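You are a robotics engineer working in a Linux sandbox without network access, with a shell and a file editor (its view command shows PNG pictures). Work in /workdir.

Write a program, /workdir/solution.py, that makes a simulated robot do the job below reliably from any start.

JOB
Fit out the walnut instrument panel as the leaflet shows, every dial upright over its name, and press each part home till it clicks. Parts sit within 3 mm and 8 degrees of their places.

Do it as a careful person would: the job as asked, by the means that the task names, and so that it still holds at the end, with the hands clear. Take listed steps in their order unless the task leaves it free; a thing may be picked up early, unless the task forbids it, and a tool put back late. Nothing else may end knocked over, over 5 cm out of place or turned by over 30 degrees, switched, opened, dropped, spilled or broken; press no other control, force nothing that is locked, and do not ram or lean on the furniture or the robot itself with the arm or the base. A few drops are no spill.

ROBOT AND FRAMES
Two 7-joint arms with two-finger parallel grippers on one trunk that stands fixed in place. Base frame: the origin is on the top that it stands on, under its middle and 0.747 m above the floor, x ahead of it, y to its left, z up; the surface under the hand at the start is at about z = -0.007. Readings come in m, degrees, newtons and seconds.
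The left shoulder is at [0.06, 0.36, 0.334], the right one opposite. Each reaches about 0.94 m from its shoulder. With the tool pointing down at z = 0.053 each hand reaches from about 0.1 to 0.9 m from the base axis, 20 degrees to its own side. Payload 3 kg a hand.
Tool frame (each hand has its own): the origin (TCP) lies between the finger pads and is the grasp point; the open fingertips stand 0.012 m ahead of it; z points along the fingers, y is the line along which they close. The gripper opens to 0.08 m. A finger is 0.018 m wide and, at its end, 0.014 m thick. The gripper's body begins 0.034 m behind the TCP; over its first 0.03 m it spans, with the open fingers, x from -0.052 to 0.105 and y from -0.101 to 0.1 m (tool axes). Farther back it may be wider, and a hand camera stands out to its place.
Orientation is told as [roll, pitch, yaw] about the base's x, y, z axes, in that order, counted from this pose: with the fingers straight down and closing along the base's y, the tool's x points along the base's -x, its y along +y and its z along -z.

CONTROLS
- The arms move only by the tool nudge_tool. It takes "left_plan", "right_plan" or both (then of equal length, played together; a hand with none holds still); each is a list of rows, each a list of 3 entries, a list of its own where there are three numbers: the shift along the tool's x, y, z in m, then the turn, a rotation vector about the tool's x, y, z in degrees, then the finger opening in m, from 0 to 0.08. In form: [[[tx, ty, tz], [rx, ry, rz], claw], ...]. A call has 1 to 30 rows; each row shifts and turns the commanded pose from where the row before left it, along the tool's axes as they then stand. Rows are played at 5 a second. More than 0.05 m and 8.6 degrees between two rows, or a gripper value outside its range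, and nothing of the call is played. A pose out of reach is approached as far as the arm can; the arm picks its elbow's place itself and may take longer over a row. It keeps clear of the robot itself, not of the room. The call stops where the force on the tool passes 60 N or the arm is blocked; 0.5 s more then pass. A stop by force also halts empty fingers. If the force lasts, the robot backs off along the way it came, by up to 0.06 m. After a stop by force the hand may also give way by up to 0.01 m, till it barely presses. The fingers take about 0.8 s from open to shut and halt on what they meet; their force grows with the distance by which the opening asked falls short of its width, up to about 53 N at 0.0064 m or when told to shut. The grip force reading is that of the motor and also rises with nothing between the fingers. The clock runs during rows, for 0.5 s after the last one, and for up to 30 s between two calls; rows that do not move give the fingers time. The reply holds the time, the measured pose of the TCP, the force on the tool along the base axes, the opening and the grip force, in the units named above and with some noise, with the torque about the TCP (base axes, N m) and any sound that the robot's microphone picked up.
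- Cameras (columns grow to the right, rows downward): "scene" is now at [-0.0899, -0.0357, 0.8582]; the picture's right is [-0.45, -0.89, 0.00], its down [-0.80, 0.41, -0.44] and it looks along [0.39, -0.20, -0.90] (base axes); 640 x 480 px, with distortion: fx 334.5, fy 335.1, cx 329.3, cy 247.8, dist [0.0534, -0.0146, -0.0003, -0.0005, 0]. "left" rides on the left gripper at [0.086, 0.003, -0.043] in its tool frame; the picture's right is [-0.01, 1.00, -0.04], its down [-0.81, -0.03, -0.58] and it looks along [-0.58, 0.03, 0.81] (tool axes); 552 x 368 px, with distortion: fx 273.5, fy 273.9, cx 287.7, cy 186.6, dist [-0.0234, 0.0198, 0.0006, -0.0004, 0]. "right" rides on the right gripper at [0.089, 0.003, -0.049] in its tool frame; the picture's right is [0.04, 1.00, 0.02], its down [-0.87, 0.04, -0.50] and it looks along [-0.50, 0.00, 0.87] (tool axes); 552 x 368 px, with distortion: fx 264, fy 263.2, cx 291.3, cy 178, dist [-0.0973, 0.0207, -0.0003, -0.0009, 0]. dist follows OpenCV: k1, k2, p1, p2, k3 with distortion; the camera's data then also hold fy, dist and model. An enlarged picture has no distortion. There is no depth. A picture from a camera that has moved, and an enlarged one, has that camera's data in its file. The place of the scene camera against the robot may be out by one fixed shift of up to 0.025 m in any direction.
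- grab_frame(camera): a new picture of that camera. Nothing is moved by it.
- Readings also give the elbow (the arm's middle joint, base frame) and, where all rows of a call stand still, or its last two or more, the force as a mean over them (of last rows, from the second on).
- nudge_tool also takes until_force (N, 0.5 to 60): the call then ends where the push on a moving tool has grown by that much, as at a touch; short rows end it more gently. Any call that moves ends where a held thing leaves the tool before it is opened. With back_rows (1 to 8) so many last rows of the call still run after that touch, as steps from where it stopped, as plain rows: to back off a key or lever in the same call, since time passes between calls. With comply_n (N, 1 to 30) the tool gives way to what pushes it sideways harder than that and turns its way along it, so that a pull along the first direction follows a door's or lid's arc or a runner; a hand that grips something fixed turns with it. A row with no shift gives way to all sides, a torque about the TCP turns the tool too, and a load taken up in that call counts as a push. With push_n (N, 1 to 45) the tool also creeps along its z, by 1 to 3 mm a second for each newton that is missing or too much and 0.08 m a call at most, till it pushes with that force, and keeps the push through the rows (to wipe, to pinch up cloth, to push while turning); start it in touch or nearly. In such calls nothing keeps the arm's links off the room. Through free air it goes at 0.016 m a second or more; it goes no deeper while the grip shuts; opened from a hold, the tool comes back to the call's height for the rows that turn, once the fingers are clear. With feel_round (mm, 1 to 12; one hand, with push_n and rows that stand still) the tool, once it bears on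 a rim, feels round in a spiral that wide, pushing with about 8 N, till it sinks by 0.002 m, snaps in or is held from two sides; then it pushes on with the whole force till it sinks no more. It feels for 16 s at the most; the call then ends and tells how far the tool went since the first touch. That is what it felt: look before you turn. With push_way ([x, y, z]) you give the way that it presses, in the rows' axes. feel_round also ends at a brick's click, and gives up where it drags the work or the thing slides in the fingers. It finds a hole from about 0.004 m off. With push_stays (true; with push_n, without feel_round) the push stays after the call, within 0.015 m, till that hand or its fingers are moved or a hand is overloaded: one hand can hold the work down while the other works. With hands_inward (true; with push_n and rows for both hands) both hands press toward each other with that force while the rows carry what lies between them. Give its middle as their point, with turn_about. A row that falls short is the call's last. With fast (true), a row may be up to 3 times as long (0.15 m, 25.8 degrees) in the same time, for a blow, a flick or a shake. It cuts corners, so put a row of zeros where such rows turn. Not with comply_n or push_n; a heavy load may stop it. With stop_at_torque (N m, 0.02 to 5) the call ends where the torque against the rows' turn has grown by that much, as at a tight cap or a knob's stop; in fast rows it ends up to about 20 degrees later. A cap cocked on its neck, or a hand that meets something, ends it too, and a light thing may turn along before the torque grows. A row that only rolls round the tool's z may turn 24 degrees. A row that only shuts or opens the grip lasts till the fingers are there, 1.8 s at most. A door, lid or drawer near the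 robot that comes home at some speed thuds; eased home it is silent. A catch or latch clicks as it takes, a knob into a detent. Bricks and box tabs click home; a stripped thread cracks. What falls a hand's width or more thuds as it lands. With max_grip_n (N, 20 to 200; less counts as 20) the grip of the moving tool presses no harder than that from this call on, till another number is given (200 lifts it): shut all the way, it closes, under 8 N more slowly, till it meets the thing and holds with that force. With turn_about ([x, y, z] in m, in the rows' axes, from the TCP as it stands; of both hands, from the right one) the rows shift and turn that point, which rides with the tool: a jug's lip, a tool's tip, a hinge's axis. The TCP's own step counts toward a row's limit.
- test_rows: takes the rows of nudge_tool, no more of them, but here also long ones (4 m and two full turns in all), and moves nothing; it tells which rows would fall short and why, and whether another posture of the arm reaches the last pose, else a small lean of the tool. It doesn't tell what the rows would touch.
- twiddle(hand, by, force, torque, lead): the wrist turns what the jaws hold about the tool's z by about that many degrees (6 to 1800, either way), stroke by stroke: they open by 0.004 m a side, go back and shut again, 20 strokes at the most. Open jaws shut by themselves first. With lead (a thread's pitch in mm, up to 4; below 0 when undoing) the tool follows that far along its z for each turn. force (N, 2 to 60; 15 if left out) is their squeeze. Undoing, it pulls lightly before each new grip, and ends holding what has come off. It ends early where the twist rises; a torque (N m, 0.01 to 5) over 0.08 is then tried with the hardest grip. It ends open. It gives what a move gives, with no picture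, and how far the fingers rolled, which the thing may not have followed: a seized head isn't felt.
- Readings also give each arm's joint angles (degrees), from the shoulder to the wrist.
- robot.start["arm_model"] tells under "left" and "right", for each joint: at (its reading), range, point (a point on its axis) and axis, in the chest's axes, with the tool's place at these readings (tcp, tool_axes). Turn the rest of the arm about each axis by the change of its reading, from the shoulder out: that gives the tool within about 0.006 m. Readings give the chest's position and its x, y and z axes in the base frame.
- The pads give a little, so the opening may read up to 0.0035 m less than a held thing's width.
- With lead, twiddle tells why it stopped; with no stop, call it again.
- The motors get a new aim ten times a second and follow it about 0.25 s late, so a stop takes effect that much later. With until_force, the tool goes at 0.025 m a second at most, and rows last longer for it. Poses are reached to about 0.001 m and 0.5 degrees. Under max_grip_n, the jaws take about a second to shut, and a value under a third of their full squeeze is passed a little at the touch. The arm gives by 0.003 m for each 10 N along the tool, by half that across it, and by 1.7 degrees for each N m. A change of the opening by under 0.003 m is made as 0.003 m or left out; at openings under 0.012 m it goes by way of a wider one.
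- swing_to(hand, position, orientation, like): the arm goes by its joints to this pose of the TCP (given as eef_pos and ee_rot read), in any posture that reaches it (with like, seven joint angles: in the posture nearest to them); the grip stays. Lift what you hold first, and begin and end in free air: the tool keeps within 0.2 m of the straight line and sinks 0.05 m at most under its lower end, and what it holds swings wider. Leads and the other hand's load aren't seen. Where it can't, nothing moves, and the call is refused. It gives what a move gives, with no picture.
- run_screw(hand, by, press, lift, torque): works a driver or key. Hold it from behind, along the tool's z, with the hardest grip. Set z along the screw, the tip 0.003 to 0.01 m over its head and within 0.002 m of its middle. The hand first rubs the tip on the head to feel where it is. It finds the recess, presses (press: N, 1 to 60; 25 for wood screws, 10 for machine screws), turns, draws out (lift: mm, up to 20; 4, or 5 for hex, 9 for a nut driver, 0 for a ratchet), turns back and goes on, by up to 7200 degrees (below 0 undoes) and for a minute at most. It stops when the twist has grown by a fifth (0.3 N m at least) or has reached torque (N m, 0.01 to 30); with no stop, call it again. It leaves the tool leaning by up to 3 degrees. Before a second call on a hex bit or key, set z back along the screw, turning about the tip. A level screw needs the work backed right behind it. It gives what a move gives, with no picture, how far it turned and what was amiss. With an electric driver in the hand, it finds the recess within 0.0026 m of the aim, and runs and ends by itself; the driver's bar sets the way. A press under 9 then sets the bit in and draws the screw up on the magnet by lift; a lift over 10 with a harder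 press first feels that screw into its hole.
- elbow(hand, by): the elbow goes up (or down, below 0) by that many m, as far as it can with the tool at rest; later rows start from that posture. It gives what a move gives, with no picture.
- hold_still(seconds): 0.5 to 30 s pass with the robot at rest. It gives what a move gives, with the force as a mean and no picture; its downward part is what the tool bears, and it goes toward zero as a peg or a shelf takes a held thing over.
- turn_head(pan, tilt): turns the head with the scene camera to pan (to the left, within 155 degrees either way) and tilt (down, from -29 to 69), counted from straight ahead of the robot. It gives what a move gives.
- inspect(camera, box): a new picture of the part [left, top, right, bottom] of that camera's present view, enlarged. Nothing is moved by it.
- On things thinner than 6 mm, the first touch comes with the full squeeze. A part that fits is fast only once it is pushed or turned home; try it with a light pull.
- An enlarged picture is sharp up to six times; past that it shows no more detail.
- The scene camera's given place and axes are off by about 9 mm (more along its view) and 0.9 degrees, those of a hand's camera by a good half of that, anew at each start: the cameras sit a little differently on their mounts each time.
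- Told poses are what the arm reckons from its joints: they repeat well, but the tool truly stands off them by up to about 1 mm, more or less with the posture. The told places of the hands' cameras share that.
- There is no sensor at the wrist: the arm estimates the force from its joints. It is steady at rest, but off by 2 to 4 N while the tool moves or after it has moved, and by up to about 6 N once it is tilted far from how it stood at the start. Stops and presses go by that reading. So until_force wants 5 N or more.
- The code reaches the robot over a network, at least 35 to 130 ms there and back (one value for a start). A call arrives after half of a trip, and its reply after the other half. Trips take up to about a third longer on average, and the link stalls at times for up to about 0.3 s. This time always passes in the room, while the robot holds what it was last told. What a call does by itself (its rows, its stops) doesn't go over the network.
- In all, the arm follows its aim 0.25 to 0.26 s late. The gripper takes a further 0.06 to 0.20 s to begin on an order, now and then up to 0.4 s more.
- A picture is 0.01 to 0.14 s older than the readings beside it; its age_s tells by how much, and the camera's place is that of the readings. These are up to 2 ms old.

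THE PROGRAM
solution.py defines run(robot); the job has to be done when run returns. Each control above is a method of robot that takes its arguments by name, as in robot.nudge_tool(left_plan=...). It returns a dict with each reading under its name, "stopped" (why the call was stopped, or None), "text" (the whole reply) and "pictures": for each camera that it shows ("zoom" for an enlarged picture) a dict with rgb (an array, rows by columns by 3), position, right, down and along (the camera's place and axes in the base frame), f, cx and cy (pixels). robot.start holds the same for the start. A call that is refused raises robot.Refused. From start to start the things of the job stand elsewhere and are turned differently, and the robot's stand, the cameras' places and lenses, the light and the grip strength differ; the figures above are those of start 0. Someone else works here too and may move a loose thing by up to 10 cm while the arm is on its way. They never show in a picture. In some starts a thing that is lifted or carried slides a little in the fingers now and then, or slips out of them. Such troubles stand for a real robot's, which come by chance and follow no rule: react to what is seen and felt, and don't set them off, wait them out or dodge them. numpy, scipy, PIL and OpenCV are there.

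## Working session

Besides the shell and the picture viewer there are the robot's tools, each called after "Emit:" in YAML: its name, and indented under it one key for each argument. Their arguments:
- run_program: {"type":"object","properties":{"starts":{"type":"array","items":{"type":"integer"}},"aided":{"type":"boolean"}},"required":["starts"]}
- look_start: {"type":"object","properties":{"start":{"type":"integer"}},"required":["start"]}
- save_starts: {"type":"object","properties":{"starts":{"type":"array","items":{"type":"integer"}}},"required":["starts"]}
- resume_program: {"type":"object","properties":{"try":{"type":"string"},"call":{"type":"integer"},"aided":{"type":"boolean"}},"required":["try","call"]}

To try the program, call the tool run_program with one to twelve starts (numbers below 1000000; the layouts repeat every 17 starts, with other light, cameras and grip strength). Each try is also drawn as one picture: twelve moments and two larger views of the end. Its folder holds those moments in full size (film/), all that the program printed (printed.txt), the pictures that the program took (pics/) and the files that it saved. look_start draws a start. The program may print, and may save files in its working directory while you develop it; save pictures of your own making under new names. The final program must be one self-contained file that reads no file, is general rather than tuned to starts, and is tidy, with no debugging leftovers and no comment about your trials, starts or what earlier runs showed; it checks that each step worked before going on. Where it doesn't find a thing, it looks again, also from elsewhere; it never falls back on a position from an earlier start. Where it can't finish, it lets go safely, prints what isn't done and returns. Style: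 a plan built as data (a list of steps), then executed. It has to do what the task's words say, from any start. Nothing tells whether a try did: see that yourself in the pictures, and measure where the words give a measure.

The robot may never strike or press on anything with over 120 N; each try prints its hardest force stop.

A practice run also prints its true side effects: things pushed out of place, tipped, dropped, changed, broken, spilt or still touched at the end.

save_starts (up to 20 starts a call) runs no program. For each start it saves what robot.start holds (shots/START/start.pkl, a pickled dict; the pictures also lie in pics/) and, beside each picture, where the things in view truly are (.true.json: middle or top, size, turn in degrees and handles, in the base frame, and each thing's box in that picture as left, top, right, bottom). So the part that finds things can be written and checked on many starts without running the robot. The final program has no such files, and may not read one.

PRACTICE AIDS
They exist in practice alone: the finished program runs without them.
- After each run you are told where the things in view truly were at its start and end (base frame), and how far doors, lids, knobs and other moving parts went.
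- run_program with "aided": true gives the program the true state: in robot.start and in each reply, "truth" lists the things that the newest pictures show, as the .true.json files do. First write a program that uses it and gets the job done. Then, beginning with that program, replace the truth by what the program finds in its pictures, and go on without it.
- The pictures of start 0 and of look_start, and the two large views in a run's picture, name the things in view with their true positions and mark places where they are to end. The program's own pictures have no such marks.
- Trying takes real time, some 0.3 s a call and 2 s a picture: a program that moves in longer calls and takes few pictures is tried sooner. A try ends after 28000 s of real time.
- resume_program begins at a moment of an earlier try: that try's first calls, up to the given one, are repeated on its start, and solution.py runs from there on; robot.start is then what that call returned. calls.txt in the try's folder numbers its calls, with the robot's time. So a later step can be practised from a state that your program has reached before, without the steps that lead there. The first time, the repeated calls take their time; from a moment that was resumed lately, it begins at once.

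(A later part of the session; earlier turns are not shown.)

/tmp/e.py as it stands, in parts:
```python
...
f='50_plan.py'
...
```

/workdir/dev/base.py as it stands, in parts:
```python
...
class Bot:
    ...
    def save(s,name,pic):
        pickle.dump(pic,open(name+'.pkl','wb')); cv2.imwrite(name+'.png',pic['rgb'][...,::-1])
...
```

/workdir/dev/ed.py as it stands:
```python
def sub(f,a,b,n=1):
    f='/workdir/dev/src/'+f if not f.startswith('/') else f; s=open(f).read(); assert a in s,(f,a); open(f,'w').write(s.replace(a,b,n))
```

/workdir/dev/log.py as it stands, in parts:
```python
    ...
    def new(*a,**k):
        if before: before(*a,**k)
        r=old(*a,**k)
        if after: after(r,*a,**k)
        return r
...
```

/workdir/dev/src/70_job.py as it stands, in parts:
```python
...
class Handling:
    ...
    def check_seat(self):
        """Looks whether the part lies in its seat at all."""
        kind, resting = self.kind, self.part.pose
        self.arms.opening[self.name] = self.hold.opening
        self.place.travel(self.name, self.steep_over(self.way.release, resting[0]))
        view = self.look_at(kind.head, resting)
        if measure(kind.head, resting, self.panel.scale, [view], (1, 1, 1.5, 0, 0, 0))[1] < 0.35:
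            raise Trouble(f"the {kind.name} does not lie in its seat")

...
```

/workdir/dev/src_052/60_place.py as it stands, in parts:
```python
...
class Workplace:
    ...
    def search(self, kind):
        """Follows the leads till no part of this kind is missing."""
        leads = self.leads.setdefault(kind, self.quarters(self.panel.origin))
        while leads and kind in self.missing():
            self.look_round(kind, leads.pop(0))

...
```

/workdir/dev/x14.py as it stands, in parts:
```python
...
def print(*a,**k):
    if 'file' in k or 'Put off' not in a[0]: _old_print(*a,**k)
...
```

```bash
cd /workdir; python3 - <<'EOF'
import re
for s in (84,70,66):
    L=open(f'runs/056_start{s}/log.txt').read().split('\n'); sh=[]; o=[]
    for l in L:
        if 'measure check_seat' in l: sh.append(re.search(r'share ([\d.]+)',l).group(1))
        if 'SEAT' in l: o.append(l.split('SEAT ')[1].split(' [')[0].replace(' ','_')[:9]+':'+'/'.join(sh)+('' if 'reach' not in l else ' REACH')); sh=[]
    print(s,' '.join(o)); print(open(f'runs/056_start{s}/printed.txt').read())
    print([l[:100] for l in L if 'TROUBLE' in l and 'lie in its seat' not in l])
EOF
grep -n -B6 -A3 "passed its limit" runs/056_start70/log.txt | cut -c1-200; awk '/== black rocker|== red rocker/{p=1} /^  let_go/{p=0} p' runs/056_start70/log.txt | sed -n '/check_hold/,$p' | grep -v measure | cut -c1-150 | head -50
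```

```text
84 fuel_gaug:0.77/0.15 oil_gauge:0.86/0.13 clock:0.88/0.13 water_gau:0.84/0.14 volts_gau:0.91/0.13 green_jew:0.91/0.04 red_jewel:0.94/0.01 blue_jewe:0.90/0.02 yellow_je:0.88/0.01 orange_je:0.93/0.01 green_jew:0.93/0.03 black_roc:0.65/0.10 red_rocke:0.61/0.04 black_roc:0.66/0.07 black_roc:0.77/0.06 choke_fer:0.65/0.03 choke_pul:0.85/0.06 knob:0.71/0.14 knob:0.68/0.03

['!! TROUBLE the water gauge is not where it was', '!! TROUBLE no hand can bring the red rocker to its seat', '!! TROUBLE no hand can bring the black rocker to its seat', '!! TROUBLE no hand can bring the black rocker to its seat', '!! TROUBLE no hand can bring the black rocker to its seat', '!! TROUBLE no hand can bring the knob to its seat']
70 fuel_gaug:0.90/0.13 water_gau:0.88/0.14 volts_gau:0.84/0.14 oil_gauge:0.82/0.12 clock:0.43/0.12 green_jew:0.37/0.04 red_jewel:0.52/0.00 blue_jewe:0.79/0.00 yellow_je:0.72/0.05 orange_je:0.35/0.01 green_jew:0.84/0.00 black_roc:0.59/0.08 red_rocke:0.59/0.03 black_roc:0.59/0.13 black_roc:0.48/0.11 choke_fer:0.79/0.07 choke_pul:0.90/0.02 knob:0.63/0.17 knob:0.68/0.08

['!! TROUBLE no hand can bring the oil gauge to its seat', '!! TROUBLE no hand can bring the clock to its seat', '!! TROUBLE no hand can bring the oil gauge to its seat', '!! TROUBLE no hand can bring the clock to its seat', '!! TROUBLE no hand can bring the black rocker to its seat']
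66 fuel_gaug:0.84/0.14 oil_gauge:0.89/0.15 clock:0.92/0.14 water_gau:0.91/0.14 volts_gau:0.90/0.16 green_jew:0.94/0.00 red_jewel:0.93/0.00 blue_jewe:0.96/0.00 yellow_je:0.93/0.02 orange_je:0.93/0.02 green_jew:0.57/0.01 black_roc:0.81/0.06 black_roc:0.67/0.08 red_rocke:0.86/0.07 black_roc:0.65/0.10 choke_fer:0.75/0.05 choke_pul:0.88/0.02 knob:0.74/0.12 knob:0.69/0.06

['!! TROUBLE the water gauge is not where it was', '!! TROUBLE no hand can bring the red rocker to its seat', '!! TROUBLE no hand can bring the black rocker to its seat', '!! TROUBLE no hand can bring the knob to its seat', '!! TROUBLE no hand can bring the knob to its seat']
641-  insert
642-   788.0 r n23 [261.3 -93.3 104.8] [3 0 -0] e[0.5 0.7 -0.3] F[0 0 0] w20.3/67   
643-  check_hold
644-   measure check_hold [0.1 -0.6 0.0] [-0.0 -0.1 0.0] share 0.32 TRUE black dash rocker d[-0 -0 0] yaw -88.0/-88 tilt 0
645-   measure check_hold [0.0 -0.7 0.7] [-0.0 0.3 -0.0] share 0.63 TRUE black dash rocker d[-0 -0 -1] yaw -88.0/-87 tilt 0
646-   789.3 r n3 [261.1 -93.5 92.6] [3 0 0] e[0.3 -0.2 0.2] F[0 2 0] w20.3/67   
647:   790.9 r n10 [260.7 -93.4 85.6] [3 -0 0] e[-0.1 -0.1 10.1] F[0 1 1] w20.3/67 {'until_force': 8.0} stopped in row 6 (right hand): the force on the tool passed its limit at 60 N (the readings are 
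648-   791.9 r n2 [260.7 -93.4 85.6] [3 -0 0]  F[-6 -4 12] w20.3/67   
649-   792.8 r n2 [259.8 -93.3 83.5] [3 -0 0]  F[1 -0 0] w20.3/67   
650-   794.8 r n7 [260.2 -93.2 75.8] [3 -0 0] e[0.4 0.1 0.3] F[0 0 -1] w20.3/67 {'until_force': 8.0}  
  check_hold
   646.5 r n3 [251.2 118.8 93.5] [3 -0 0] e[-0.3 -0.3 0.6] F[1 1 -1] w20.3/67   
   648.4 r n10 [250.7 118.8 85.8] [3 -0 0] e[-0.8 -0.3 10.3] F[1 1 -0] w20.3/67 {'until_force': 8.0} stopped in row 6 (right hand): TOUCH 
   649.3 r n2 [250.7 118.8 85.8] [3 -0 0]  F[-2 -1 5] w20.3/67   
   650.3 r n2 [250.7 119.2 85.7] [3 -0 0]  F[-0 -2 5] w20.3/67   
   651.2 r n2 [250.5 118.3 84.1] [3 -0 0]  F[2 4 -1] w20.3/67   
   653.2 r n7 [250.8 118.6 76.0] [3 -0 0] e[0.3 0.3 0.5] F[0 2 -1] w20.3/67 {'until_force': 8.0}  
== red rocker (-57, -53) right direct cost 2.3 grip [90 0 0] spin 180 from [432 -293 27] width 21.5
  take
   675.6 r n16 [433.1 -291.8 148.8] [-17 -0 0] e[1.3 0.9 -1.0] F[-0 0 0] w32.0/0   
   677.7 r n7 [432.4 -291.9 58.4] [-17 -0 0] e[0.6 0.8 -0.9] F[1 0 0] w32.0/0   
   681.2 r n14 [432.4 -292.8 21.5] [-16 0 0] e[1.0 -0.0 0.3] F[1 2 -0] w32.0/0 {'until_force': 8.0}  
   682.2 r n1 [432.5 -292.8 21.5] [-16 0 0] e[0.6 -0.0 0.1] F[1 2 -0] w20.3/67   
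  insert
   687.8 r n25 [254.8 65.5 105.2] [3 -0 0] e[0.5 0.2 0.5] F[-2 0 -1] w20.3/67   
  check_hold
   689.0 r n3 [254.7 65.8 92.6] [3 0 0] e[0.8 -0.2 -0.1] F[-1 1 -0] w20.3/66   
   691.6 r n10 [254.1 66.0 75.5] [3 0 -0] e[0.2 -0.0 0.0] F[-0 2 0] w20.3/68 {'until_force': 8.0}  
== black rocker (57, -53) right direct cost 0.3 grip [90 0 0] spin 0 from [432 -242 27] width 21.5
  take
   710.8 r n14 [432.1 -242.0 151.0] [0 -0 0] e[0.2 -0.2 1.2] F[0 1 -0] w32.0/0   
   713.1 r n8 [432.4 -241.9 60.0] [-0 -0 0] e[0.5 -0.1 0.7] F[1 1 0] w32.0/0   
   716.6 r n14 [432.0 -242.0 20.8] [-1 0 0] e[0.2 -0.1 -0.2] F[1 2 -0] w32.0/0 {'until_force': 8.0}  
   717.6 r n1 [432.0 -242.0 20.9] [-1 0 0] e[0.1 -0.0 -0.0] F[2 2 0] w20.3/66   
  insert
   722.2 r n20 [258.9 -40.7 103.1] [3 0 -0] e[0.5 0.2 -1.3] F[0 -0 0] w20.3/67   
  check_hold
   723.4 r n3 [258.9 -40.5 91.5] [3 0 -0] e[0.5 -0.3 -0.9] F[1 1 -0] w20.3/67   
   726.0 r n10 [258.9 -40.4 75.9] [3 0 -0] e[0.5 -0.2 0.4] F[1 1 -1] w20.3/67 {'until_force': 8.0}  
== black rocker (114, -53) right RELAY cost 8.3 grip [0 -22 0] spin 0 from [524 -253 27] width 31.7
  take
   749.4 r n14 [523.9 -252.5 187.9] [61 -22 0] e[0.3 0.4 -1.2] F[-2 -0 -1] w42.9/0   
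   751.7 r n8 [523.7 -252.5 61.1] [61 -22 0] e[0.1 0.4 -0.7] F[1 0 1] w42.9/0   
   elbow off 0.11 [  63.7   29.6  -47.6  139.2   89.9   34.7 -121.8]
   756.4 r n14 [522.2 -252.3 23.8] [62 -22 0] e[-0.8 0.0 0.0] F[-1 1 -0] w42.9/0 {'until_force': 8.0}  
   757.9 r n1 [522.2 -252.5 23.8] [62 -22 0] e[-0.4 -0.2 0.0] F[-1 1 0] w30.7/67   
  set_down
   761.5 r n15 [449.6 -400.3 157.4] [48 -22 -0] e[-0.0 0.1 -0.5] F[-1 -0 -1] w30.7/67   
   elbow off 0.04 [ 33.2 -11.6 -40.8 162.7  38.9  16.8 -92.3]
   elbow off 0.04 [ 33.2 -11.6 -40.8 162.7  38.9  16.8 -92.3]
   764.5 r n8 [449.5 -400.4 38.7] [48 -22 0] e[-0.1 0.0 0.5] F[-1 1 0] w30.7/67   
   elbow off 0.16 [  39.2   22.5  -40.3  150.1   97.8   30.  -139.3]
   elbow off 0.23 [  30.9   20.4  -32.3  149.9   96.7   26.6 -139.8]
   768.2 r n10 [449.1 -400.5 23.8] [48 -22 -0] e[-0.5 -0.1 1.6] F[-2 1 7] w30.7/67 {'until_force': 8.0}  
== black rocker (114, -53) right direct cost 1.3 grip [90 0 0] spin 180 from [450 -400 27] width 21.5
  take
   776.0 r n20 [449.3 -400.1 148.5] [-42 -0 0] e[-0.7 -0.1 -1.3] F[-0 1 -0] w32.5/0   
   778.1 r n7 [450.1 -400.2 58.5] [-42 -0 0] e[0.1 -0.2 -0.8] F[1 0 0] w32.5/0   
   781.6 r n14 [449.1 -401.7 21.8] [-42 -0 0] e[-0.3 -0.4 0.5] F[-0 2 -0] w32.5/0 {'until_force': 8.0}  
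   782.8 r n1 [449.1 -401.7 21.9] [-42 -0 0] e[-0.2 -0.2 0.3] F[-0 2 -0] w20.3/66   
```

```bash
cd /workdir && python3 - <<'EOF'
exec(open('dev/ed.py').read())
sub('70_job.py','(1, 1, 1.5, 0, 0, 0))[1] < 0.35','(1, 1, 1.5, 0, 0, 0))[1] < 0.3')
EOF
dev/build.sh && md5sum solution.py && awk 'length>120' solution.py | wc -l && grep -c "pickle\|open(" solution.py; rm -rf dev/src_057; cp -r dev/src dev/src_057
```

```text
f9e9550a640078b2203438e96b911f0b  solution.py
0
0
```

Emit:
run_program:
  starts: [89,90,91,92,93,94,95,96,97,98,99,100]

```text
start 89: the program ran to its end; ended at 968 s after 535 calls; force stops 1, the hardest at 60 N; side effects: none; picture: runs/057_start89/film.png
truly, at the start (base frame, m): cream choke pull middle [0.442, 0.53, 0.034], turned -100.0 degrees; oil gauge middle [0.365, 0.443, 0.025], turned -130.0 degrees; dash clock middle [0.28, 0.432, 0.03], turned -91.0 degrees; water gauge middle [0.273, 0.571, 0.023], turned -89.0 degrees; volt gauge middle [0.534, 0.385, 0.027], turned -86.0 degrees; green warning jewel middle [0.237, -0.243, 0.026], turned 77.0 degrees; red warning jewel middle [0.236, -0.194, 0.026], turned 7.0 degrees; blue warning jewel middle [0.194, -0.244, 0.026], turned -149.0 degrees; yellow warning jewel middle [0.239, -0.292, 0.026], turned -17.0 degrees; orange warning jewel middle [0.193, -0.195, 0.026], turned -143.0 degrees; green warning jewel middle [0.195, -0.293, 0.026], turned -115.0 degrees; black dash rocker middle [0.336, -0.245, 0.017], turned 64.0 degrees; red dash rocker middle [0.339, -0.176, 0.017], turned 71.0 degrees; black dash rocker middle [0.314, -0.323, 0.017], turned -136.0 degrees; black dash rocker middle [0.432, -0.164, 0.017], turned -96.0 degrees; chrome choke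 ferrule middle [0.454, 0.571, 0.038], turned -2.0 degrees
truly, at the end (base frame, m): cream choke pull middle [0.23, 0.14, 0.076], turned -99.0 degrees; fuel gauge middle [0.344, 0.3, 0.064], turned -94.0 degrees; oil gauge middle [0.34, 0.218, 0.06], turned -91.0 degrees; dash clock middle [0.337, 0.136, 0.056], turned -92.0 degrees; water gauge middle [0.333, 0.054, 0.062], turned -93.0 degrees; volt gauge middle [0.329, -0.029, 0.058], turned -90.0 degrees; green warning jewel middle [0.288, 0.344, 0.072], turned 33.0 degrees; red warning jewel middle [0.284, 0.262, 0.072], turned -53.0 degrees; blue warning jewel middle [0.28, 0.179, 0.072], turned 120.0 degrees; yellow warning jewel middle [0.276, 0.097, 0.072], turned -32.0 degrees; orange warning jewel middle [0.273, 0.015, 0.072], turned 141.0 degrees; green warning jewel middle [0.269, -0.067, 0.072], turned -175.0 degrees; black dash rocker middle [0.224, 0.017, 0.071], turned 87.0 degrees; red dash rocker middle [0.232, 0.202, 0.071], turned 87.0 degrees; black dash rocker middle [0.235, 0.264, 0.071], turned -93.0 degrees; black dash rocker middle [0.227, 0.079, 0.071], turned -93.0 degrees

start 90: the program ran to its end; ended at 895 s after 503 calls; force stops 0; side effects: none; picture: runs/057_start90/film.png
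truly, at the start (base frame, m): cream choke pull middle [0.209, 0.26, 0.031], turned 133.0 degrees; fuel gauge middle [0.394, 0.279, 0.019], turned -78.0 degrees; oil gauge middle [0.231, 0.192, 0.023], turned -143.0 degrees; dash clock middle [0.465, 0.199, 0.027], turned -97.0 degrees; water gauge middle [0.143, 0.212, 0.021], turned -120.0 degrees; volt gauge middle [0.335, 0.147, 0.025], turned -58.0 degrees; green warning jewel middle [0.263, -0.474, 0.024], turned -151.0 degrees; red warning jewel middle [0.324, -0.538, 0.024], turned -44.0 degrees; blue warning jewel middle [0.265, -0.533, 0.024], turned 112.0 degrees; yellow warning jewel middle [0.234, -0.501, 0.024], turned -56.0 degrees; orange warning jewel middle [0.293, -0.506, 0.024], turned -5.0 degrees; green warning jewel middle [0.295, -0.565, 0.024], turned -144.0 degrees; black dash rocker middle [0.404, -0.568, 0.016], turned -79.0 degrees; red dash rocker middle [0.369, -0.429, 0.016], turned -115.0 degrees; black dash rocker middle [0.438, -0.514, 0.016], turned -107.0 degrees; black dash rocker middle [0.559, -0.429, 0.016], turned -86.0 degrees
truly, at the end (base frame, m): cream choke pull middle [0.245, -0.144, 0.069], turned 132.0 degrees; fuel gauge middle [0.326, 0.014, 0.058], turned -83.0 degrees; oil gauge middle [0.333, -0.06, 0.054], turned -84.0 degrees; dash clock middle [0.341, -0.134, 0.05], turned -84.0 degrees; water gauge middle [0.349, -0.208, 0.056], turned -83.0 degrees; volt gauge middle [0.357, -0.282, 0.052], turned -83.0 degrees; green warning jewel middle [0.308, -0.324, 0.065], turned -121.0 degrees; red warning jewel middle [0.277, -0.028, 0.065], turned -13.0 degrees; blue warning jewel middle [0.285, -0.102, 0.065], turned 111.0 degrees; yellow warning jewel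 middle [0.293, -0.176, 0.065], turned -56.0 degrees; orange warning jewel middle [0.3, -0.25, 0.065], turned 24.0 degrees; green warning jewel middle [0.269, 0.046, 0.065], turned -144.0 degrees; black dash rocker middle [0.233, -0.033, 0.065], turned -84.0 degrees; red dash rocker middle [0.239, -0.089, 0.065], turned -84.0 degrees; black dash rocker middle [0.251, -0.2, 0.065], turned -84.0 degrees; black dash rocker middle [0.257, -0.255, 0.065], turned -84.0 degrees

start 91: the program ran to its end; ended at 1031 s after 534 calls; force stops 0; side effects: none; picture: runs/057_start91/film.png
truly, at the start (base frame, m): cream choke pull middle [0.479, 0.482, 0.026], turned 138.0 degrees; fuel gauge middle [0.618, 0.467, 0.014], turned -59.0 degrees; oil gauge middle [0.313, 0.591, 0.018], turned -131.0 degrees; dash clock middle [0.194, 0.488, 0.022], turned -82.0 degrees; water gauge middle [0.215, 0.581, 0.016], turned -109.0 degrees; volt gauge middle [0.408, 0.47, 0.02], turned -57.0 degrees; green warning jewel middle [0.189, -0.101, 0.019], turned -135.0 degrees; red warning jewel middle [0.167, -0.139, 0.019], turned -131.0 degrees; blue warning jewel middle [0.222, -0.12, 0.019], turned -167.0 degrees; yellow warning jewel middle [0.179, -0.196, 0.019], turned -109.0 degrees; orange warning jewel middle [0.2, -0.158, 0.019], turned -106.0 degrees; green warning jewel middle [0.145, -0.177, 0.019], turned -120.0 degrees; black dash rocker middle [0.317, -0.134, 0.011], turned -84.0 degrees; red dash rocker middle [0.376, -0.169, 0.011], turned -97.0 degrees; black dash rocker middle [0.402, -0.228, 0.011], turned -77.0 degrees; black dash rocker middle [0.49, -0.141, 0.011], turned -131.0 degrees
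truly, at the end (base frame, m): cream choke pull middle [0.259, 0.182, 0.064], turned 63.0 degrees; fuel gauge middle [0.361, 0.326, 0.053], turned -93.0 degrees; oil gauge middle [0.358, 0.252, 0.049], turned -92.0 degrees; dash clock middle [0.356, 0.178, 0.045], turned -92.0 degrees; water gauge middle [0.353, 0.104, 0.051], turned -92.0 degrees; volt gauge middle [0.35, 0.03, 0.047], turned -92.0 degrees; green warning jewel middle [0.31, 0.365, 0.06], turned -90.0 degrees; red warning jewel middle [0.307, 0.291, 0.06], turned -161.0 degrees; blue warning jewel middle [0.304, 0.217, 0.06], turned 134.0 degrees; yellow warning jewel middle [0.302, 0.143, 0.06], turned -124.0 degrees; orange warning jewel middle [0.299, 0.069, 0.06], turned -107.0 degrees; green warning jewel middle [0.296, -0.005, 0.06], turned -120.0 degrees; black dash rocker middle [0.257, 0.126, 0.059], turned -92.0 degrees; red dash rocker middle [0.261, 0.237, 0.059], turned -92.0 degrees; black dash rocker middle [0.263, 0.293, 0.059], turned 88.0 degrees; black dash rocker middle [0.255, 0.071, 0.059], turned -92.0 degrees

start 92: the program ran to its end; ended at 901 s after 498 calls; force stops 0; side effects: none; picture: runs/057_start92/film.png
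truly, at the start (base frame, m): cream choke pull middle [0.278, 0.401, 0.025], turned -165.0 degrees; fuel gauge middle [0.362, 0.419, 0.013], turned -58.0 degrees; oil gauge middle [0.582, 0.354, 0.017], turned -120.0 degrees; dash clock middle [0.196, 0.316, 0.021], turned -86.0 degrees; water gauge middle [0.477, 0.316, 0.015], turned -97.0 degrees; volt gauge middle [0.376, 0.289, 0.019], turned -49.0 degrees; green warning jewel middle [0.344, -0.298, 0.018], turned -80.0 degrees; red warning jewel middle [0.343, -0.343, 0.018], turned -93.0 degrees; blue warning jewel middle [0.342, -0.389, 0.018], turned 0.0 degrees; yellow warning jewel middle [0.383, -0.344, 0.018], turned -180.0 degrees; orange warning jewel middle [0.382, -0.39, 0.018], turned -39.0 degrees; green warning jewel middle [0.384, -0.299, 0.018], turned -115.0 degrees; black dash rocker middle [0.464, -0.428, 0.01], turned 91.0 degrees; red dash rocker middle [0.44, -0.264, 0.01], turned 100.0 degrees; black dash rocker middle [0.458, -0.343, 0.01], turned -48.0 degrees; black dash rocker middle [0.506, -0.24, 0.01], turned -78.0 degrees
truly, at the end (base frame, m): cream choke pull middle [0.276, 0.006, 0.065], turned 166.0 degrees; fuel gauge middle [0.364, 0.167, 0.054], turned -85.0 degrees; oil gauge middle [0.37, 0.09, 0.05], turned -85.0 degrees; dash clock middle [0.377, 0.014, 0.046], turned -86.0 degrees; water gauge middle [0.383, -0.063, 0.052], turned -85.0 degrees; volt gauge middle [0.389, -0.14, 0.048], turned -86.0 degrees; green warning jewel middle [0.337, -0.182, 0.061], turned -80.0 degrees; red warning jewel middle [0.313, 0.124, 0.061], turned -92.0 degrees; blue warning jewel middle [0.319, 0.048, 0.061], turned 15.0 degrees; yellow warning jewel middle [0.325, -0.029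, 0.061], turned 120.0 degrees; orange warning jewel middle [0.331, -0.106, 0.061], turned -9.0 degrees; green warning jewel middle [0.307, 0.201, 0.061], turned -85.0 degrees; black dash rocker middle [0.267, 0.121, 0.06], turned 95.0 degrees; red dash rocker middle [0.272, 0.063, 0.06], turned 95.0 degrees; black dash rocker middle [0.281, -0.052, 0.06], turned -86.0 degrees; black dash rocker middle [0.286, -0.109, 0.06], turned -85.0 degrees

start 93: the program ran to its end; ended at 1053 s after 545 calls; force stops 0; side effects: none; picture: runs/057_start93/film.png
truly, at the start (base frame, m): cream choke pull middle [0.493, 0.042, 0.025], turned 137.0 degrees; fuel gauge middle [0.415, 0.106, 0.012], turned -97.0 degrees; oil gauge middle [0.481, 0.258, 0.017], turned -100.0 degrees; dash clock middle [0.295, 0.114, 0.021], turned -79.0 degrees; volt gauge middle [0.358, 0.227, 0.019], turned -72.0 degrees; green warning jewel middle [0.265, -0.501, 0.018], turned 44.0 degrees; red warning jewel middle [0.267, -0.549, 0.018], turned -14.0 degrees; blue warning jewel middle [0.313, -0.596, 0.018], turned 30.0 degrees; yellow warning jewel middle [0.31, -0.547, 0.018], turned 171.0 degrees; orange warning jewel middle [0.308, -0.499, 0.018], turned 116.0 degrees; green warning jewel middle [0.27, -0.598, 0.018], turned -152.0 degrees; black dash rocker middle [0.45, -0.456, 0.008], turned -76.0 degrees; red dash rocker middle [0.452, -0.571, 0.008], turned -98.0 degrees; black dash rocker middle [0.436, -0.518, 0.008], turned -113.0 degrees; black dash rocker middle [0.561, -0.469, 0.008], turned -141.0 degrees; chrome choke ferrule middle [0.536, 0.045, 0.029], turned 135.0 degrees
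truly, at the end (base frame, m): cream choke pull middle [0.273, -0.186, 0.067], turned 137.0 degrees; fuel gauge middle [0.377, -0.021, 0.055], turned -89.0 degrees; oil gauge middle [0.378, -0.103, 0.051], turned -89.0 degrees; dash clock middle [0.38, -0.185, 0.047], turned -89.0 degrees; water gauge middle [0.381, -0.267, 0.053], turned -89.0 degrees; volt gauge middle [0.382, -0.349, 0.049], turned -90.0 degrees; green warning jewel middle [0.325, -0.39, 0.063], turned 106.0 degrees; red warning jewel middle [0.319, -0.063, 0.063], turned 50.0 degrees; blue warning jewel middle [0.321, -0.145, 0.063], turned 60.0 degrees; yellow warning jewel middle [0.322, -0.227, 0.063], turned -114.0 degrees; orange warning jewel middle [0.323, -0.309, 0.063], turned -167.0 degrees; green warning jewel middle [0.318, 0.019, 0.063], turned -138.0 degrees; black dash rocker middle [0.274, -0.248, 0.062], turned 91.0 degrees; red dash rocker middle [0.272, -0.125, 0.062], turned -89.0 degrees; black dash rocker middle [0.271, -0.063, 0.062], turned -89.0 degrees; black dash rocker middle [0.275, -0.309, 0.062], turned 91.0 degrees

start 94: the program ran to its end; ended at 866 s after 488 calls; force stops 0; side effects: none; picture: runs/057_start94/film.png
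truly, at the start (base frame, m): cream choke pull middle [0.647, 0.461, 0.031], turned 83.0 degrees; fuel gauge middle [0.537, 0.491, 0.019], turned -71.0 degrees; oil gauge middle [0.384, 0.56, 0.023], turned -124.0 degrees; dash clock middle [0.325, 0.486, 0.027], turned -74.0 degrees; water gauge middle [0.239, 0.542, 0.021], turned -82.0 degrees; volt gauge middle [0.46, 0.462, 0.025], turned -75.0 degrees; green warning jewel middle [0.266, -0.115, 0.024], turned 12.0 degrees; red warning jewel middle [0.279, -0.21, 0.024], turned -117.0 degrees; blue warning jewel middle [0.272, -0.162, 0.024], turned -163.0 degrees; yellow warning jewel middle [0.237, -0.215, 0.024], turned 0.0 degrees; orange warning jewel middle [0.23, -0.168, 0.024], turned 24.0 degrees; green warning jewel middle [0.224, -0.12, 0.024], turned -115.0 degrees; black dash rocker middle [0.398, -0.11, 0.015], turned -104.0 degrees; red dash rocker middle [0.397, -0.183, 0.015], turned -68.0 degrees; black dash rocker middle [0.373, -0.253, 0.015], turned -96.0 degrees; black dash rocker middle [0.464, -0.038, 0.015], turned -119.0 degrees
truly, at the end (base frame, m): cream choke pull middle [0.281, 0.19, 0.073], turned 9.0 degrees; fuel gauge middle [0.4, 0.342, 0.061], turned -94.0 degrees; oil gauge middle [0.393, 0.262, 0.057], turned -95.0 degrees; dash clock middle [0.387, 0.181, 0.053], turned -94.0 degrees; water gauge middle [0.38, 0.1, 0.059], turned -96.0 degrees; volt gauge middle [0.373, 0.02, 0.055], turned -98.0 degrees; green warning jewel middle [0.347, 0.388, 0.069], turned 116.0 degrees; red warning jewel middle [0.34, 0.307, 0.069], turned -102.0 degrees; blue warning jewel middle [0.333, 0.226, 0.069], turned -178.0 degrees; yellow warning jewel middle [0.326, 0.146,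 0.069], turned 13.0 degrees; orange warning jewel middle [0.319, 0.065, 0.069], turned 9.0 degrees; green warning jewel middle [0.312, -0.016, 0.069], turned -159.0 degrees; black dash rocker middle [0.276, 0.13, 0.068], turned -95.0 degrees; red dash rocker middle [0.287, 0.251, 0.068], turned -95.0 degrees; black dash rocker middle [0.292, 0.311, 0.068], turned 85.0 degrees; black dash rocker middle [0.271, 0.069, 0.068], turned -95.0 degrees

start 95: the program ran to its end; ended at 1013 s after 554 calls; force stops 0; side effects: none; picture: runs/057_start95/film.png
truly, at the start (base frame, m): cream choke pull middle [0.572, 0.07, 0.022], turned 1.0 degrees; fuel gauge middle [0.35, 0.193, 0.011], turned -88.0 degrees; oil gauge middle [0.192, 0.155, 0.014], turned -123.0 degrees; dash clock middle [0.214, 0.078, 0.018], turned -101.0 degrees; water gauge middle [0.312, 0.079, 0.012], turned -105.0 degrees; volt gauge middle [0.465, 0.101, 0.016], turned -50.0 degrees; green warning jewel middle [0.214, -0.532, 0.015], turned -105.0 degrees; red warning jewel middle [0.189, -0.481, 0.015], turned 81.0 degrees; blue warning jewel middle [0.203, -0.573, 0.015], turned -105.0 degrees; yellow warning jewel middle [0.178, -0.522, 0.015], turned -105.0 degrees; orange warning jewel middle [0.167, -0.563, 0.015], turned -156.0 degrees; green warning jewel middle [0.226, -0.491, 0.015], turned 53.0 degrees; black dash rocker middle [0.374, -0.462, 0.007], turned -110.0 degrees; red dash rocker middle [0.352, -0.561, 0.007], turned -48.0 degrees; black dash rocker middle [0.384, -0.614, 0.007], turned -85.0 degrees; black dash rocker middle [0.435, -0.508, 0.007], turned -98.0 degrees
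truly, at the end (base frame, m): cream choke pull middle [0.256, -0.211, 0.059], turned -2.0 degrees; fuel gauge middle [0.333, -0.058, 0.048], turned -83.0 degrees; oil gauge middle [0.341, -0.13, 0.045], turned -83.0 degrees; dash clock middle [0.349, -0.201, 0.041], turned -84.0 degrees; water gauge middle [0.357, -0.272, 0.047], turned -83.0 degrees; volt gauge middle [0.365, -0.344, 0.043], turned -82.0 degrees; green warning jewel middle [0.318, -0.385, 0.055], turned -61.0 degrees; red warning jewel middle [0.287, -0.1, 0.055], turned 141.0 degrees; blue warning jewel middle [0.295, -0.171, 0.055], turned -60.0 degrees; yellow warning jewel middle [0.303, -0.242, 0.055], turned -60.0 degrees; orange warning jewel middle [0.31, -0.314, 0.055], turned -142.0 degrees; green warning jewel middle [0.279, -0.028, 0.055], turned 53.0 degrees; black dash rocker middle [0.268, -0.318, 0.055], turned -83.0 degrees; red dash rocker middle [0.25, -0.158, 0.055], turned -84.0 degrees; black dash rocker middle [0.262, -0.265, 0.055], turned -83.0 degrees; black dash rocker middle [0.245, -0.104, 0.055], turned -84.0 degrees

start 96: the program ran to its end; ended at 877 s after 494 calls; force stops 0; side effects: none; picture: runs/057_start96/film.png
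truly, at the start (base frame, m): cream choke pull middle [0.611, -0.031, 0.028], turned 34.0 degrees; fuel gauge middle [0.467, 0.027, 0.016], turned -49.0 degrees; dash clock middle [0.205, 0.01, 0.024], turned -76.0 degrees; green warning jewel middle [0.226, -0.659, 0.021], turned 173.0 degrees; red warning jewel middle [0.179, -0.609, 0.021], turned -158.0 degrees; blue warning jewel middle [0.169, -0.648, 0.021], turned -178.0 degrees; yellow warning jewel middle [0.252, -0.694, 0.021], turned 79.0 degrees; orange warning jewel middle [0.195, -0.682, 0.021], turned -74.0 degrees; green warning jewel middle [0.221, -0.717, 0.021], turned -152.0 degrees; black dash rocker middle [0.337, -0.57, 0.013], turned -109.0 degrees; red dash rocker middle [0.418, -0.572, 0.013], turned -102.0 degrees; black dash rocker middle [0.403, -0.698, 0.013], turned -109.0 degrees; black dash rocker middle [0.48, -0.59, 0.013], turned -78.0 degrees; chrome choke ferrule middle [0.58, 0.026, 0.031], turned 51.0 degrees; fluted dash knob middle [0.527, -0.517, 0.005], turned -101.0 degrees; fluted dash knob middle [0.524, -0.637, 0.005], turned -67.0 degrees
truly, at the end (base frame, m): cream choke pull middle [0.274, -0.287, 0.065], turned -9.0 degrees; fuel gauge middle [0.37, -0.14, 0.055], turned -90.0 degrees; oil gauge middle [0.37, -0.213, 0.051], turned -91.0 degrees; dash clock middle [0.37, -0.286, 0.047], turned -90.0 degrees; water gauge middle [0.37, -0.36, 0.053], turned -90.0 degrees; volt gauge middle [0.37, -0.433, 0.049], turned -89.0 degrees; green warning jewel middle [0.318, -0.104, 0.061], turned 172.0 degrees; red warning jewel middle [0.318, -0.177, 0.061], turned -86.0 degrees; blue warning jewel middle [0.318, -0.25, 0.061], turned -132.0 degrees; yellow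 warning jewel middle [0.318, -0.323, 0.061], turned 64.0 degrees; orange warning jewel middle [0.318, -0.396, 0.061], turned -59.0 degrees; green warning jewel middle [0.318, -0.469, 0.061], turned -151.0 degrees; black dash rocker middle [0.275, -0.396, 0.061], turned -90.0 degrees; red dash rocker middle [0.275, -0.232, 0.061], turned -90.0 degrees; black dash rocker middle [0.274, -0.177, 0.061], turned -90.0 degrees; black dash rocker middle [0.275, -0.342, 0.061], turned -89.0 degrees

start 97: the program ran to its end; ended at 936 s after 507 calls; force stops 0; side effects: none; picture: runs/057_start97/film.png
truly, at the start (base frame, m): cream choke pull middle [0.392, 0.41, 0.03], turned -53.0 degrees; fuel gauge middle [0.245, 0.402, 0.018], turned -61.0 degrees; oil gauge middle [0.484, 0.327, 0.022], turned -111.0 degrees; dash clock middle [0.257, 0.306, 0.026], turned -90.0 degrees; water gauge middle [0.498, 0.406, 0.02], turned -106.0 degrees; volt gauge middle [0.383, 0.304, 0.024], turned -65.0 degrees; green warning jewel middle [0.284, -0.409, 0.023], turned 162.0 degrees; red warning jewel middle [0.283, -0.313, 0.023], turned 134.0 degrees; blue warning jewel middle [0.283, -0.361, 0.023], turned 105.0 degrees; yellow warning jewel middle [0.241, -0.362, 0.023], turned 65.0 degrees; orange warning jewel middle [0.24, -0.313, 0.023], turned -121.0 degrees; green warning jewel middle [0.241, -0.41, 0.023], turned 174.0 degrees; black dash rocker middle [0.381, -0.293, 0.014], turned -65.0 degrees; red dash rocker middle [0.438, -0.38, 0.014], turned -70.0 degrees; black dash rocker middle [0.343, -0.403, 0.014], turned -73.0 degrees; black dash rocker middle [0.568, -0.245, 0.014], turned -90.0 degrees
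truly, at the end (base frame, m): cream choke pull middle [0.27, 0.01, 0.072], turned 8.0 degrees; fuel gauge middle [0.369, 0.176, 0.06], turned -87.0 degrees; oil gauge middle [0.373, 0.095, 0.056], turned -88.0 degrees; dash clock middle [0.376, 0.014, 0.052], turned -88.0 degrees; water gauge middle [0.379, -0.067, 0.058], turned -87.0 degrees; volt gauge middle [0.383, -0.148, 0.054], turned -87.0 degrees; green warning jewel middle [0.31, 0.215, 0.068], turned 132.0 degrees; red warning jewel middle [0.313, 0.133, 0.068], turned 13.0 degrees; blue warning jewel middle [0.317, 0.052, 0.068], turned 104.0 degrees; yellow warning jewel middle [0.32, -0.029, 0.068], turned 20.0 degrees; orange warning jewel middle [0.324, -0.11, 0.068], turned -152.0 degrees; green warning jewel middle [0.327, -0.191, 0.068], turned 157.0 degrees; black dash rocker middle [0.273, -0.051, 0.067], turned 93.0 degrees; red dash rocker middle [0.268, 0.071, 0.067], turned -87.0 degrees; black dash rocker middle [0.265, 0.131, 0.067], turned -88.0 degrees; black dash rocker middle [0.276, -0.112, 0.067], turned -88.0 degrees

start 98: the program ran to its end; ended at 1069 s after 547 calls; force stops 1, the hardest at 60 N; side effects: none; picture: runs/057_start98/film.png
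truly, at the start (base frame, m): cream choke pull middle [0.357, 0.117, 0.023], turned 3.0 degrees; fuel gauge middle [0.362, 0.265, 0.011], turned -62.0 degrees; oil gauge middle [0.479, 0.266, 0.015], turned -110.0 degrees; dash clock middle [0.276, 0.151, 0.019], turned -94.0 degrees; water gauge middle [0.197, 0.221, 0.013], turned -90.0 degrees; volt gauge middle [0.534, 0.099, 0.017], turned -74.0 degrees; green warning jewel middle [0.306, -0.527, 0.016], turned 179.0 degrees; red warning jewel middle [0.305, -0.629, 0.016], turned -72.0 degrees; blue warning jewel middle [0.343, -0.612, 0.016], turned 121.0 degrees; yellow warning jewel middle [0.286, -0.586, 0.016], turned -91.0 degrees; orange warning jewel middle [0.324, -0.569, 0.016], turned 145.0 degrees; green warning jewel middle [0.268, -0.543, 0.016], turned 52.0 degrees; black dash rocker middle [0.389, -0.467, 0.007], turned -71.0 degrees; red dash rocker middle [0.424, -0.574, 0.007], turned -124.0 degrees; black dash rocker middle [0.396, -0.521, 0.007], turned -88.0 degrees; black dash rocker middle [0.542, -0.454, 0.007], turned -111.0 degrees
truly, at the end (base frame, m): cream choke pull middle [0.255, -0.179, 0.064], turned 4.0 degrees; fuel gauge middle [0.351, -0.019, 0.052], turned -88.0 degrees; oil gauge middle [0.354, -0.097, 0.048], turned -89.0 degrees; dash clock middle [0.357, -0.176, 0.044], turned -88.0 degrees; water gauge middle [0.36, -0.255, 0.05], turned -88.0 degrees; volt gauge middle [0.362, -0.333, 0.046], turned -88.0 degrees; green warning jewel middle [0.294, 0.019, 0.06], turned -180.0 degrees; red warning jewel middle [0.297, -0.06, 0.06], turned -71.0 degrees; blue warning jewel middle [0.3, -0.139, 0.06], turned 152.0 degrees; yellow warning jewel middle [0.302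, -0.217, 0.06], turned -76.0 degrees; orange warning jewel middle [0.305, -0.296, 0.06], turned 144.0 degrees; green warning jewel middle [0.308, -0.374, 0.06], turned 82.0 degrees; black dash rocker middle [0.257, -0.238, 0.059], turned -88.0 degrees; red dash rocker middle [0.252, -0.121, 0.059], turned -88.0 degrees; black dash rocker middle [0.25, -0.062, 0.059], turned -88.0 degrees; black dash rocker middle [0.259, -0.297, 0.059], turned -88.0 degrees

start 99: the program ran to its end; ended at 1103 s after 562 calls; force stops 1, the hardest at 75 N; side effects: none; picture: runs/057_start99/film.png
truly, at the start (base frame, m): cream choke pull middle [0.308, 0.144, 0.03], turned 78.0 degrees; fuel gauge middle [0.551, 0.103, 0.018], turned -25.0 degrees; oil gauge middle [0.159, 0.139, 0.022], turned -89.0 degrees; dash clock middle [0.407, 0.116, 0.026], turned -82.0 degrees; water gauge middle [0.501, 0.237, 0.02], turned -116.0 degrees; volt gauge middle [0.355, 0.228, 0.024], turned -66.0 degrees; green warning jewel middle [0.237, -0.47, 0.023], turned -21.0 degrees; red warning jewel middle [0.263, -0.524, 0.023], turned 19.0 degrees; blue warning jewel middle [0.212, -0.556, 0.023], turned 9.0 degrees; yellow warning jewel middle [0.25, -0.567, 0.023], turned 162.0 degrees; orange warning jewel middle [0.225, -0.513, 0.023], turned 159.0 degrees; green warning jewel middle [0.275, -0.481, 0.023], turned 0.0 degrees; black dash rocker middle [0.435, -0.537, 0.014], turned 85.0 degrees; red dash rocker middle [0.44, -0.474, 0.014], turned 114.0 degrees; black dash rocker middle [0.389, -0.447, 0.014], turned -41.0 degrees; black dash rocker middle [0.643, -0.428, 0.014], turned -58.0 degrees
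truly, at the end (base frame, m): cream choke pull middle [0.295, -0.183, 0.069], turned 78.0 degrees; fuel gauge middle [0.376, -0.021, 0.058], turned -83.0 degrees; oil gauge middle [0.385, -0.096, 0.054], turned -83.0 degrees; dash clock middle [0.394, -0.171, 0.05], turned -83.0 degrees; water gauge middle [0.403, -0.247, 0.056], turned -83.0 degrees; volt gauge middle [0.412, -0.322, 0.052], turned -84.0 degrees; green warning jewel middle [0.363, -0.366, 0.065], turned 38.0 degrees; red warning jewel middle [0.327, -0.065, 0.065], turned 65.0 degrees; blue warning jewel middle [0.336, -0.14, 0.065], turned 24.0 degrees; yellow warning jewel middle [0.345, -0.215, 0.065], turned -168.0 degrees; orange warning jewel middle [0.354, -0.291, 0.065], turned -111.0 degrees; green warning jewel middle [0.318, 0.011, 0.065], turned 39.0 degrees; black dash rocker middle [0.282, -0.07, 0.064], turned 97.0 degrees; red dash rocker middle [0.289, -0.126, 0.064], turned 97.0 degrees; black dash rocker middle [0.303, -0.239, 0.064], turned 97.0 degrees; black dash rocker middle [0.309, -0.296, 0.064], turned -83.0 degrees

start 100: the program ran to its end; ended at 1192 s after 612 calls; force stops 0; side effects: none; picture: runs/057_start100/film.png
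truly, at the start (base frame, m): cream choke pull middle [0.44, 0.15, 0.029], turned -47.0 degrees; fuel gauge middle [0.337, 0.255, 0.016], turned -31.0 degrees; oil gauge middle [0.474, 0.288, 0.021], turned -98.0 degrees; volt gauge middle [0.358, 0.147, 0.023], turned -61.0 degrees; green warning jewel middle [0.257, -0.553, 0.022], turned 146.0 degrees; red warning jewel middle [0.241, -0.508, 0.022], turned -69.0 degrees; blue warning jewel middle [0.314, -0.584, 0.022], turned -21.0 degrees; yellow warning jewel middle [0.297, -0.539, 0.022], turned 53.0 degrees; orange warning jewel middle [0.281, -0.493, 0.022], turned 27.0 degrees; green warning jewel middle [0.273, -0.599, 0.022], turned 93.0 degrees; black dash rocker middle [0.41, -0.579, 0.013], turned 117.0 degrees; red dash rocker middle [0.478, -0.476, 0.013], turned 70.0 degrees; black dash rocker middle [0.377, -0.53, 0.013], turned -79.0 degrees; black dash rocker middle [0.426, -0.459, 0.013], turned -93.0 degrees; chrome choke ferrule middle [0.481, 0.163, 0.033], turned 25.0 degrees; fluted dash knob middle [0.587, -0.477, 0.005], turned -48.0 degrees
truly, at the end (base frame, m): cream choke pull middle [0.25, -0.177, 0.072], turned -47.0 degrees; fuel gauge middle [0.35, -0.009, 0.06], turned -86.0 degrees; oil gauge middle [0.353, -0.091, 0.055], turned -86.0 degrees; dash clock middle [0.357, -0.173, 0.051], turned -89.0 degrees; water gauge middle [0.36, -0.255, 0.058], turned -88.0 degrees; volt gauge middle [0.363, -0.337, 0.053], turned -89.0 degrees; green warning jewel middle [0.307, -0.38, 0.067], turned 161.0 degrees; red warning jewel middle [0.294, -0.053, 0.067], turned -23.0 degrees; blue warning jewel middle [0.297, -0.134, 0.067], turned 23.0 degrees; yellow warning jewel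 middle [0.3, -0.216, 0.067], turned 68.0 degrees; orange warning jewel middle [0.303, -0.298, 0.067], turned 104.0 degrees; green warning jewel middle [0.29, 0.029, 0.067], turned 93.0 degrees; black dash rocker middle [0.253, -0.239, 0.067], turned 92.0 degrees; red dash rocker middle [0.248, -0.116, 0.067], turned 92.0 degrees; black dash rocker middle [0.255, -0.3, 0.067], turned -88.0 degrees; black dash rocker middle [0.245, -0.055, 0.067], turned -87.0 degrees
```

```bash
cd /workdir; wc -c runs/057_start*/printed.txt; ls runs/057_start99 runs/057_start99/film; sed -n 1,3p runs/057_start99/calls.txt | cut -c1-250; grep -n -i -B3 -A3 "limit" runs/057_start99/calls.txt | cut -c1-260; python3 -c "
from PIL import Image; import glob
print([(f.split('/')[-1],Image.open(f).size) for f in sorted(glob.glob('runs/057_start99/film/*.png'))], Image.open('runs/057_start99/film.png').size)"; df -h /workdir | tail -1
```

```text
0 runs/057_start100/printed.txt
0 runs/057_start89/printed.txt
0 runs/057_start90/printed.txt
0 runs/057_start91/printed.txt
0 runs/057_start92/printed.txt
0 runs/057_start93/printed.txt
0 runs/057_start94/printed.txt
0 runs/057_start95/printed.txt
0 runs/057_start96/printed.txt
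0 runs/057_start97/printed.txt
0 runs/057_start98/printed.txt
0 runs/057_start99/printed.txt
0 total
runs/057_start99:
calls.txt
film
film.png
pics
printed.txt
solution.py

runs/057_start99/film:
00_0s.png
01_41s.png
02_66s.png
03_144s.png
04_187s.png
05_271s.png
06_340s.png
07_472s.png
08_592s.png
09_838s.png
10_986s.png
11_1103s.png
1 4.5 s nudge_tool
2 4.5 s grab_frame
3 9.7 s nudge_tool
[('00_0s.png', (640, 400)), ('01_41s.png', (640, 400)), ('02_66s.png', (640, 400)), ('03_144s.png', (640, 400)), ('04_187s.png', (640, 400)), ('05_271s.png', (640, 400)), ('06_340s.png', (640, 400)), ('07_472s.png', (640, 400)), ('08_592s.png', (640, 400)), ('09_838s.png', (640, 400)), ('10_986s.png', (640, 400)), ('11_1103s.png', (640, 400))] (1280, 1000)
/dev/vda        252G   16G   67G  19% /
```

View /workdir/runs/057_start99/film.png

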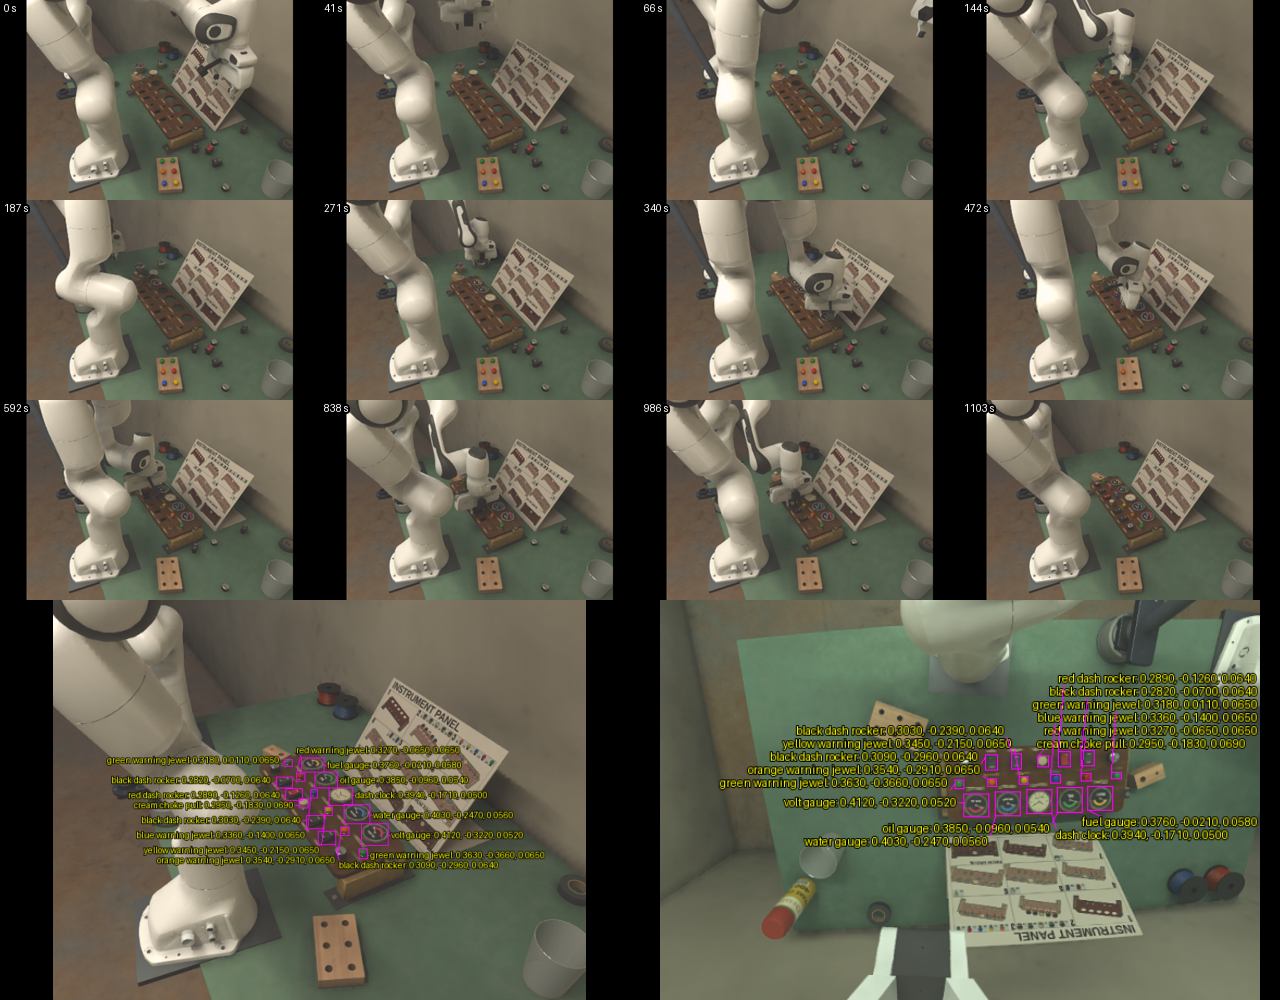

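```bash
cd /workdir && cat > dev/ends.py <<'EOF'
import sys,glob
from PIL import Image,ImageDraw
import numpy as np
run=sys.argv[1]
ds=sorted(glob.glob(f'runs/{run}_start*'),key=lambda d:int(d.split('start')[1]))
W,H=600,540
for part in range(0,len(ds),6):
    M=Image.new('RGB',(W*3,H*2))
    for i,d in enumerate(ds[part:part+6]):
        im=Image.open(sorted(glob.glob(d+'/film/*.png'))[-1]).convert('RGB')
        a=np.asarray(im).astype(float)
        m=(a[...,0]>1.35*a[...,1])&(a[...,0]<130)&(a[...,1]>1.15*a[...,2]); m[:,:200]=0
        ys,xs=np.nonzero(m); cx,cy=np.median(xs),np.median(ys)-8
        c=im.crop((cx-100,cy-90,cx+100,cy+90)).resize((W,H),Image.LANCZOS).point(lambda v:int(255*(v/255)**0.7))
        ImageDraw.Draw(c).text((5,5),d.split('start')[1],fill=(255,255,0))
        M.paste(c,(i%3*W,i//3*H))
    M.save(f'v/ends_{run}_{part//6}.png')
EOF
python3 dev/ends.py 057
```

```text
(no output)
```

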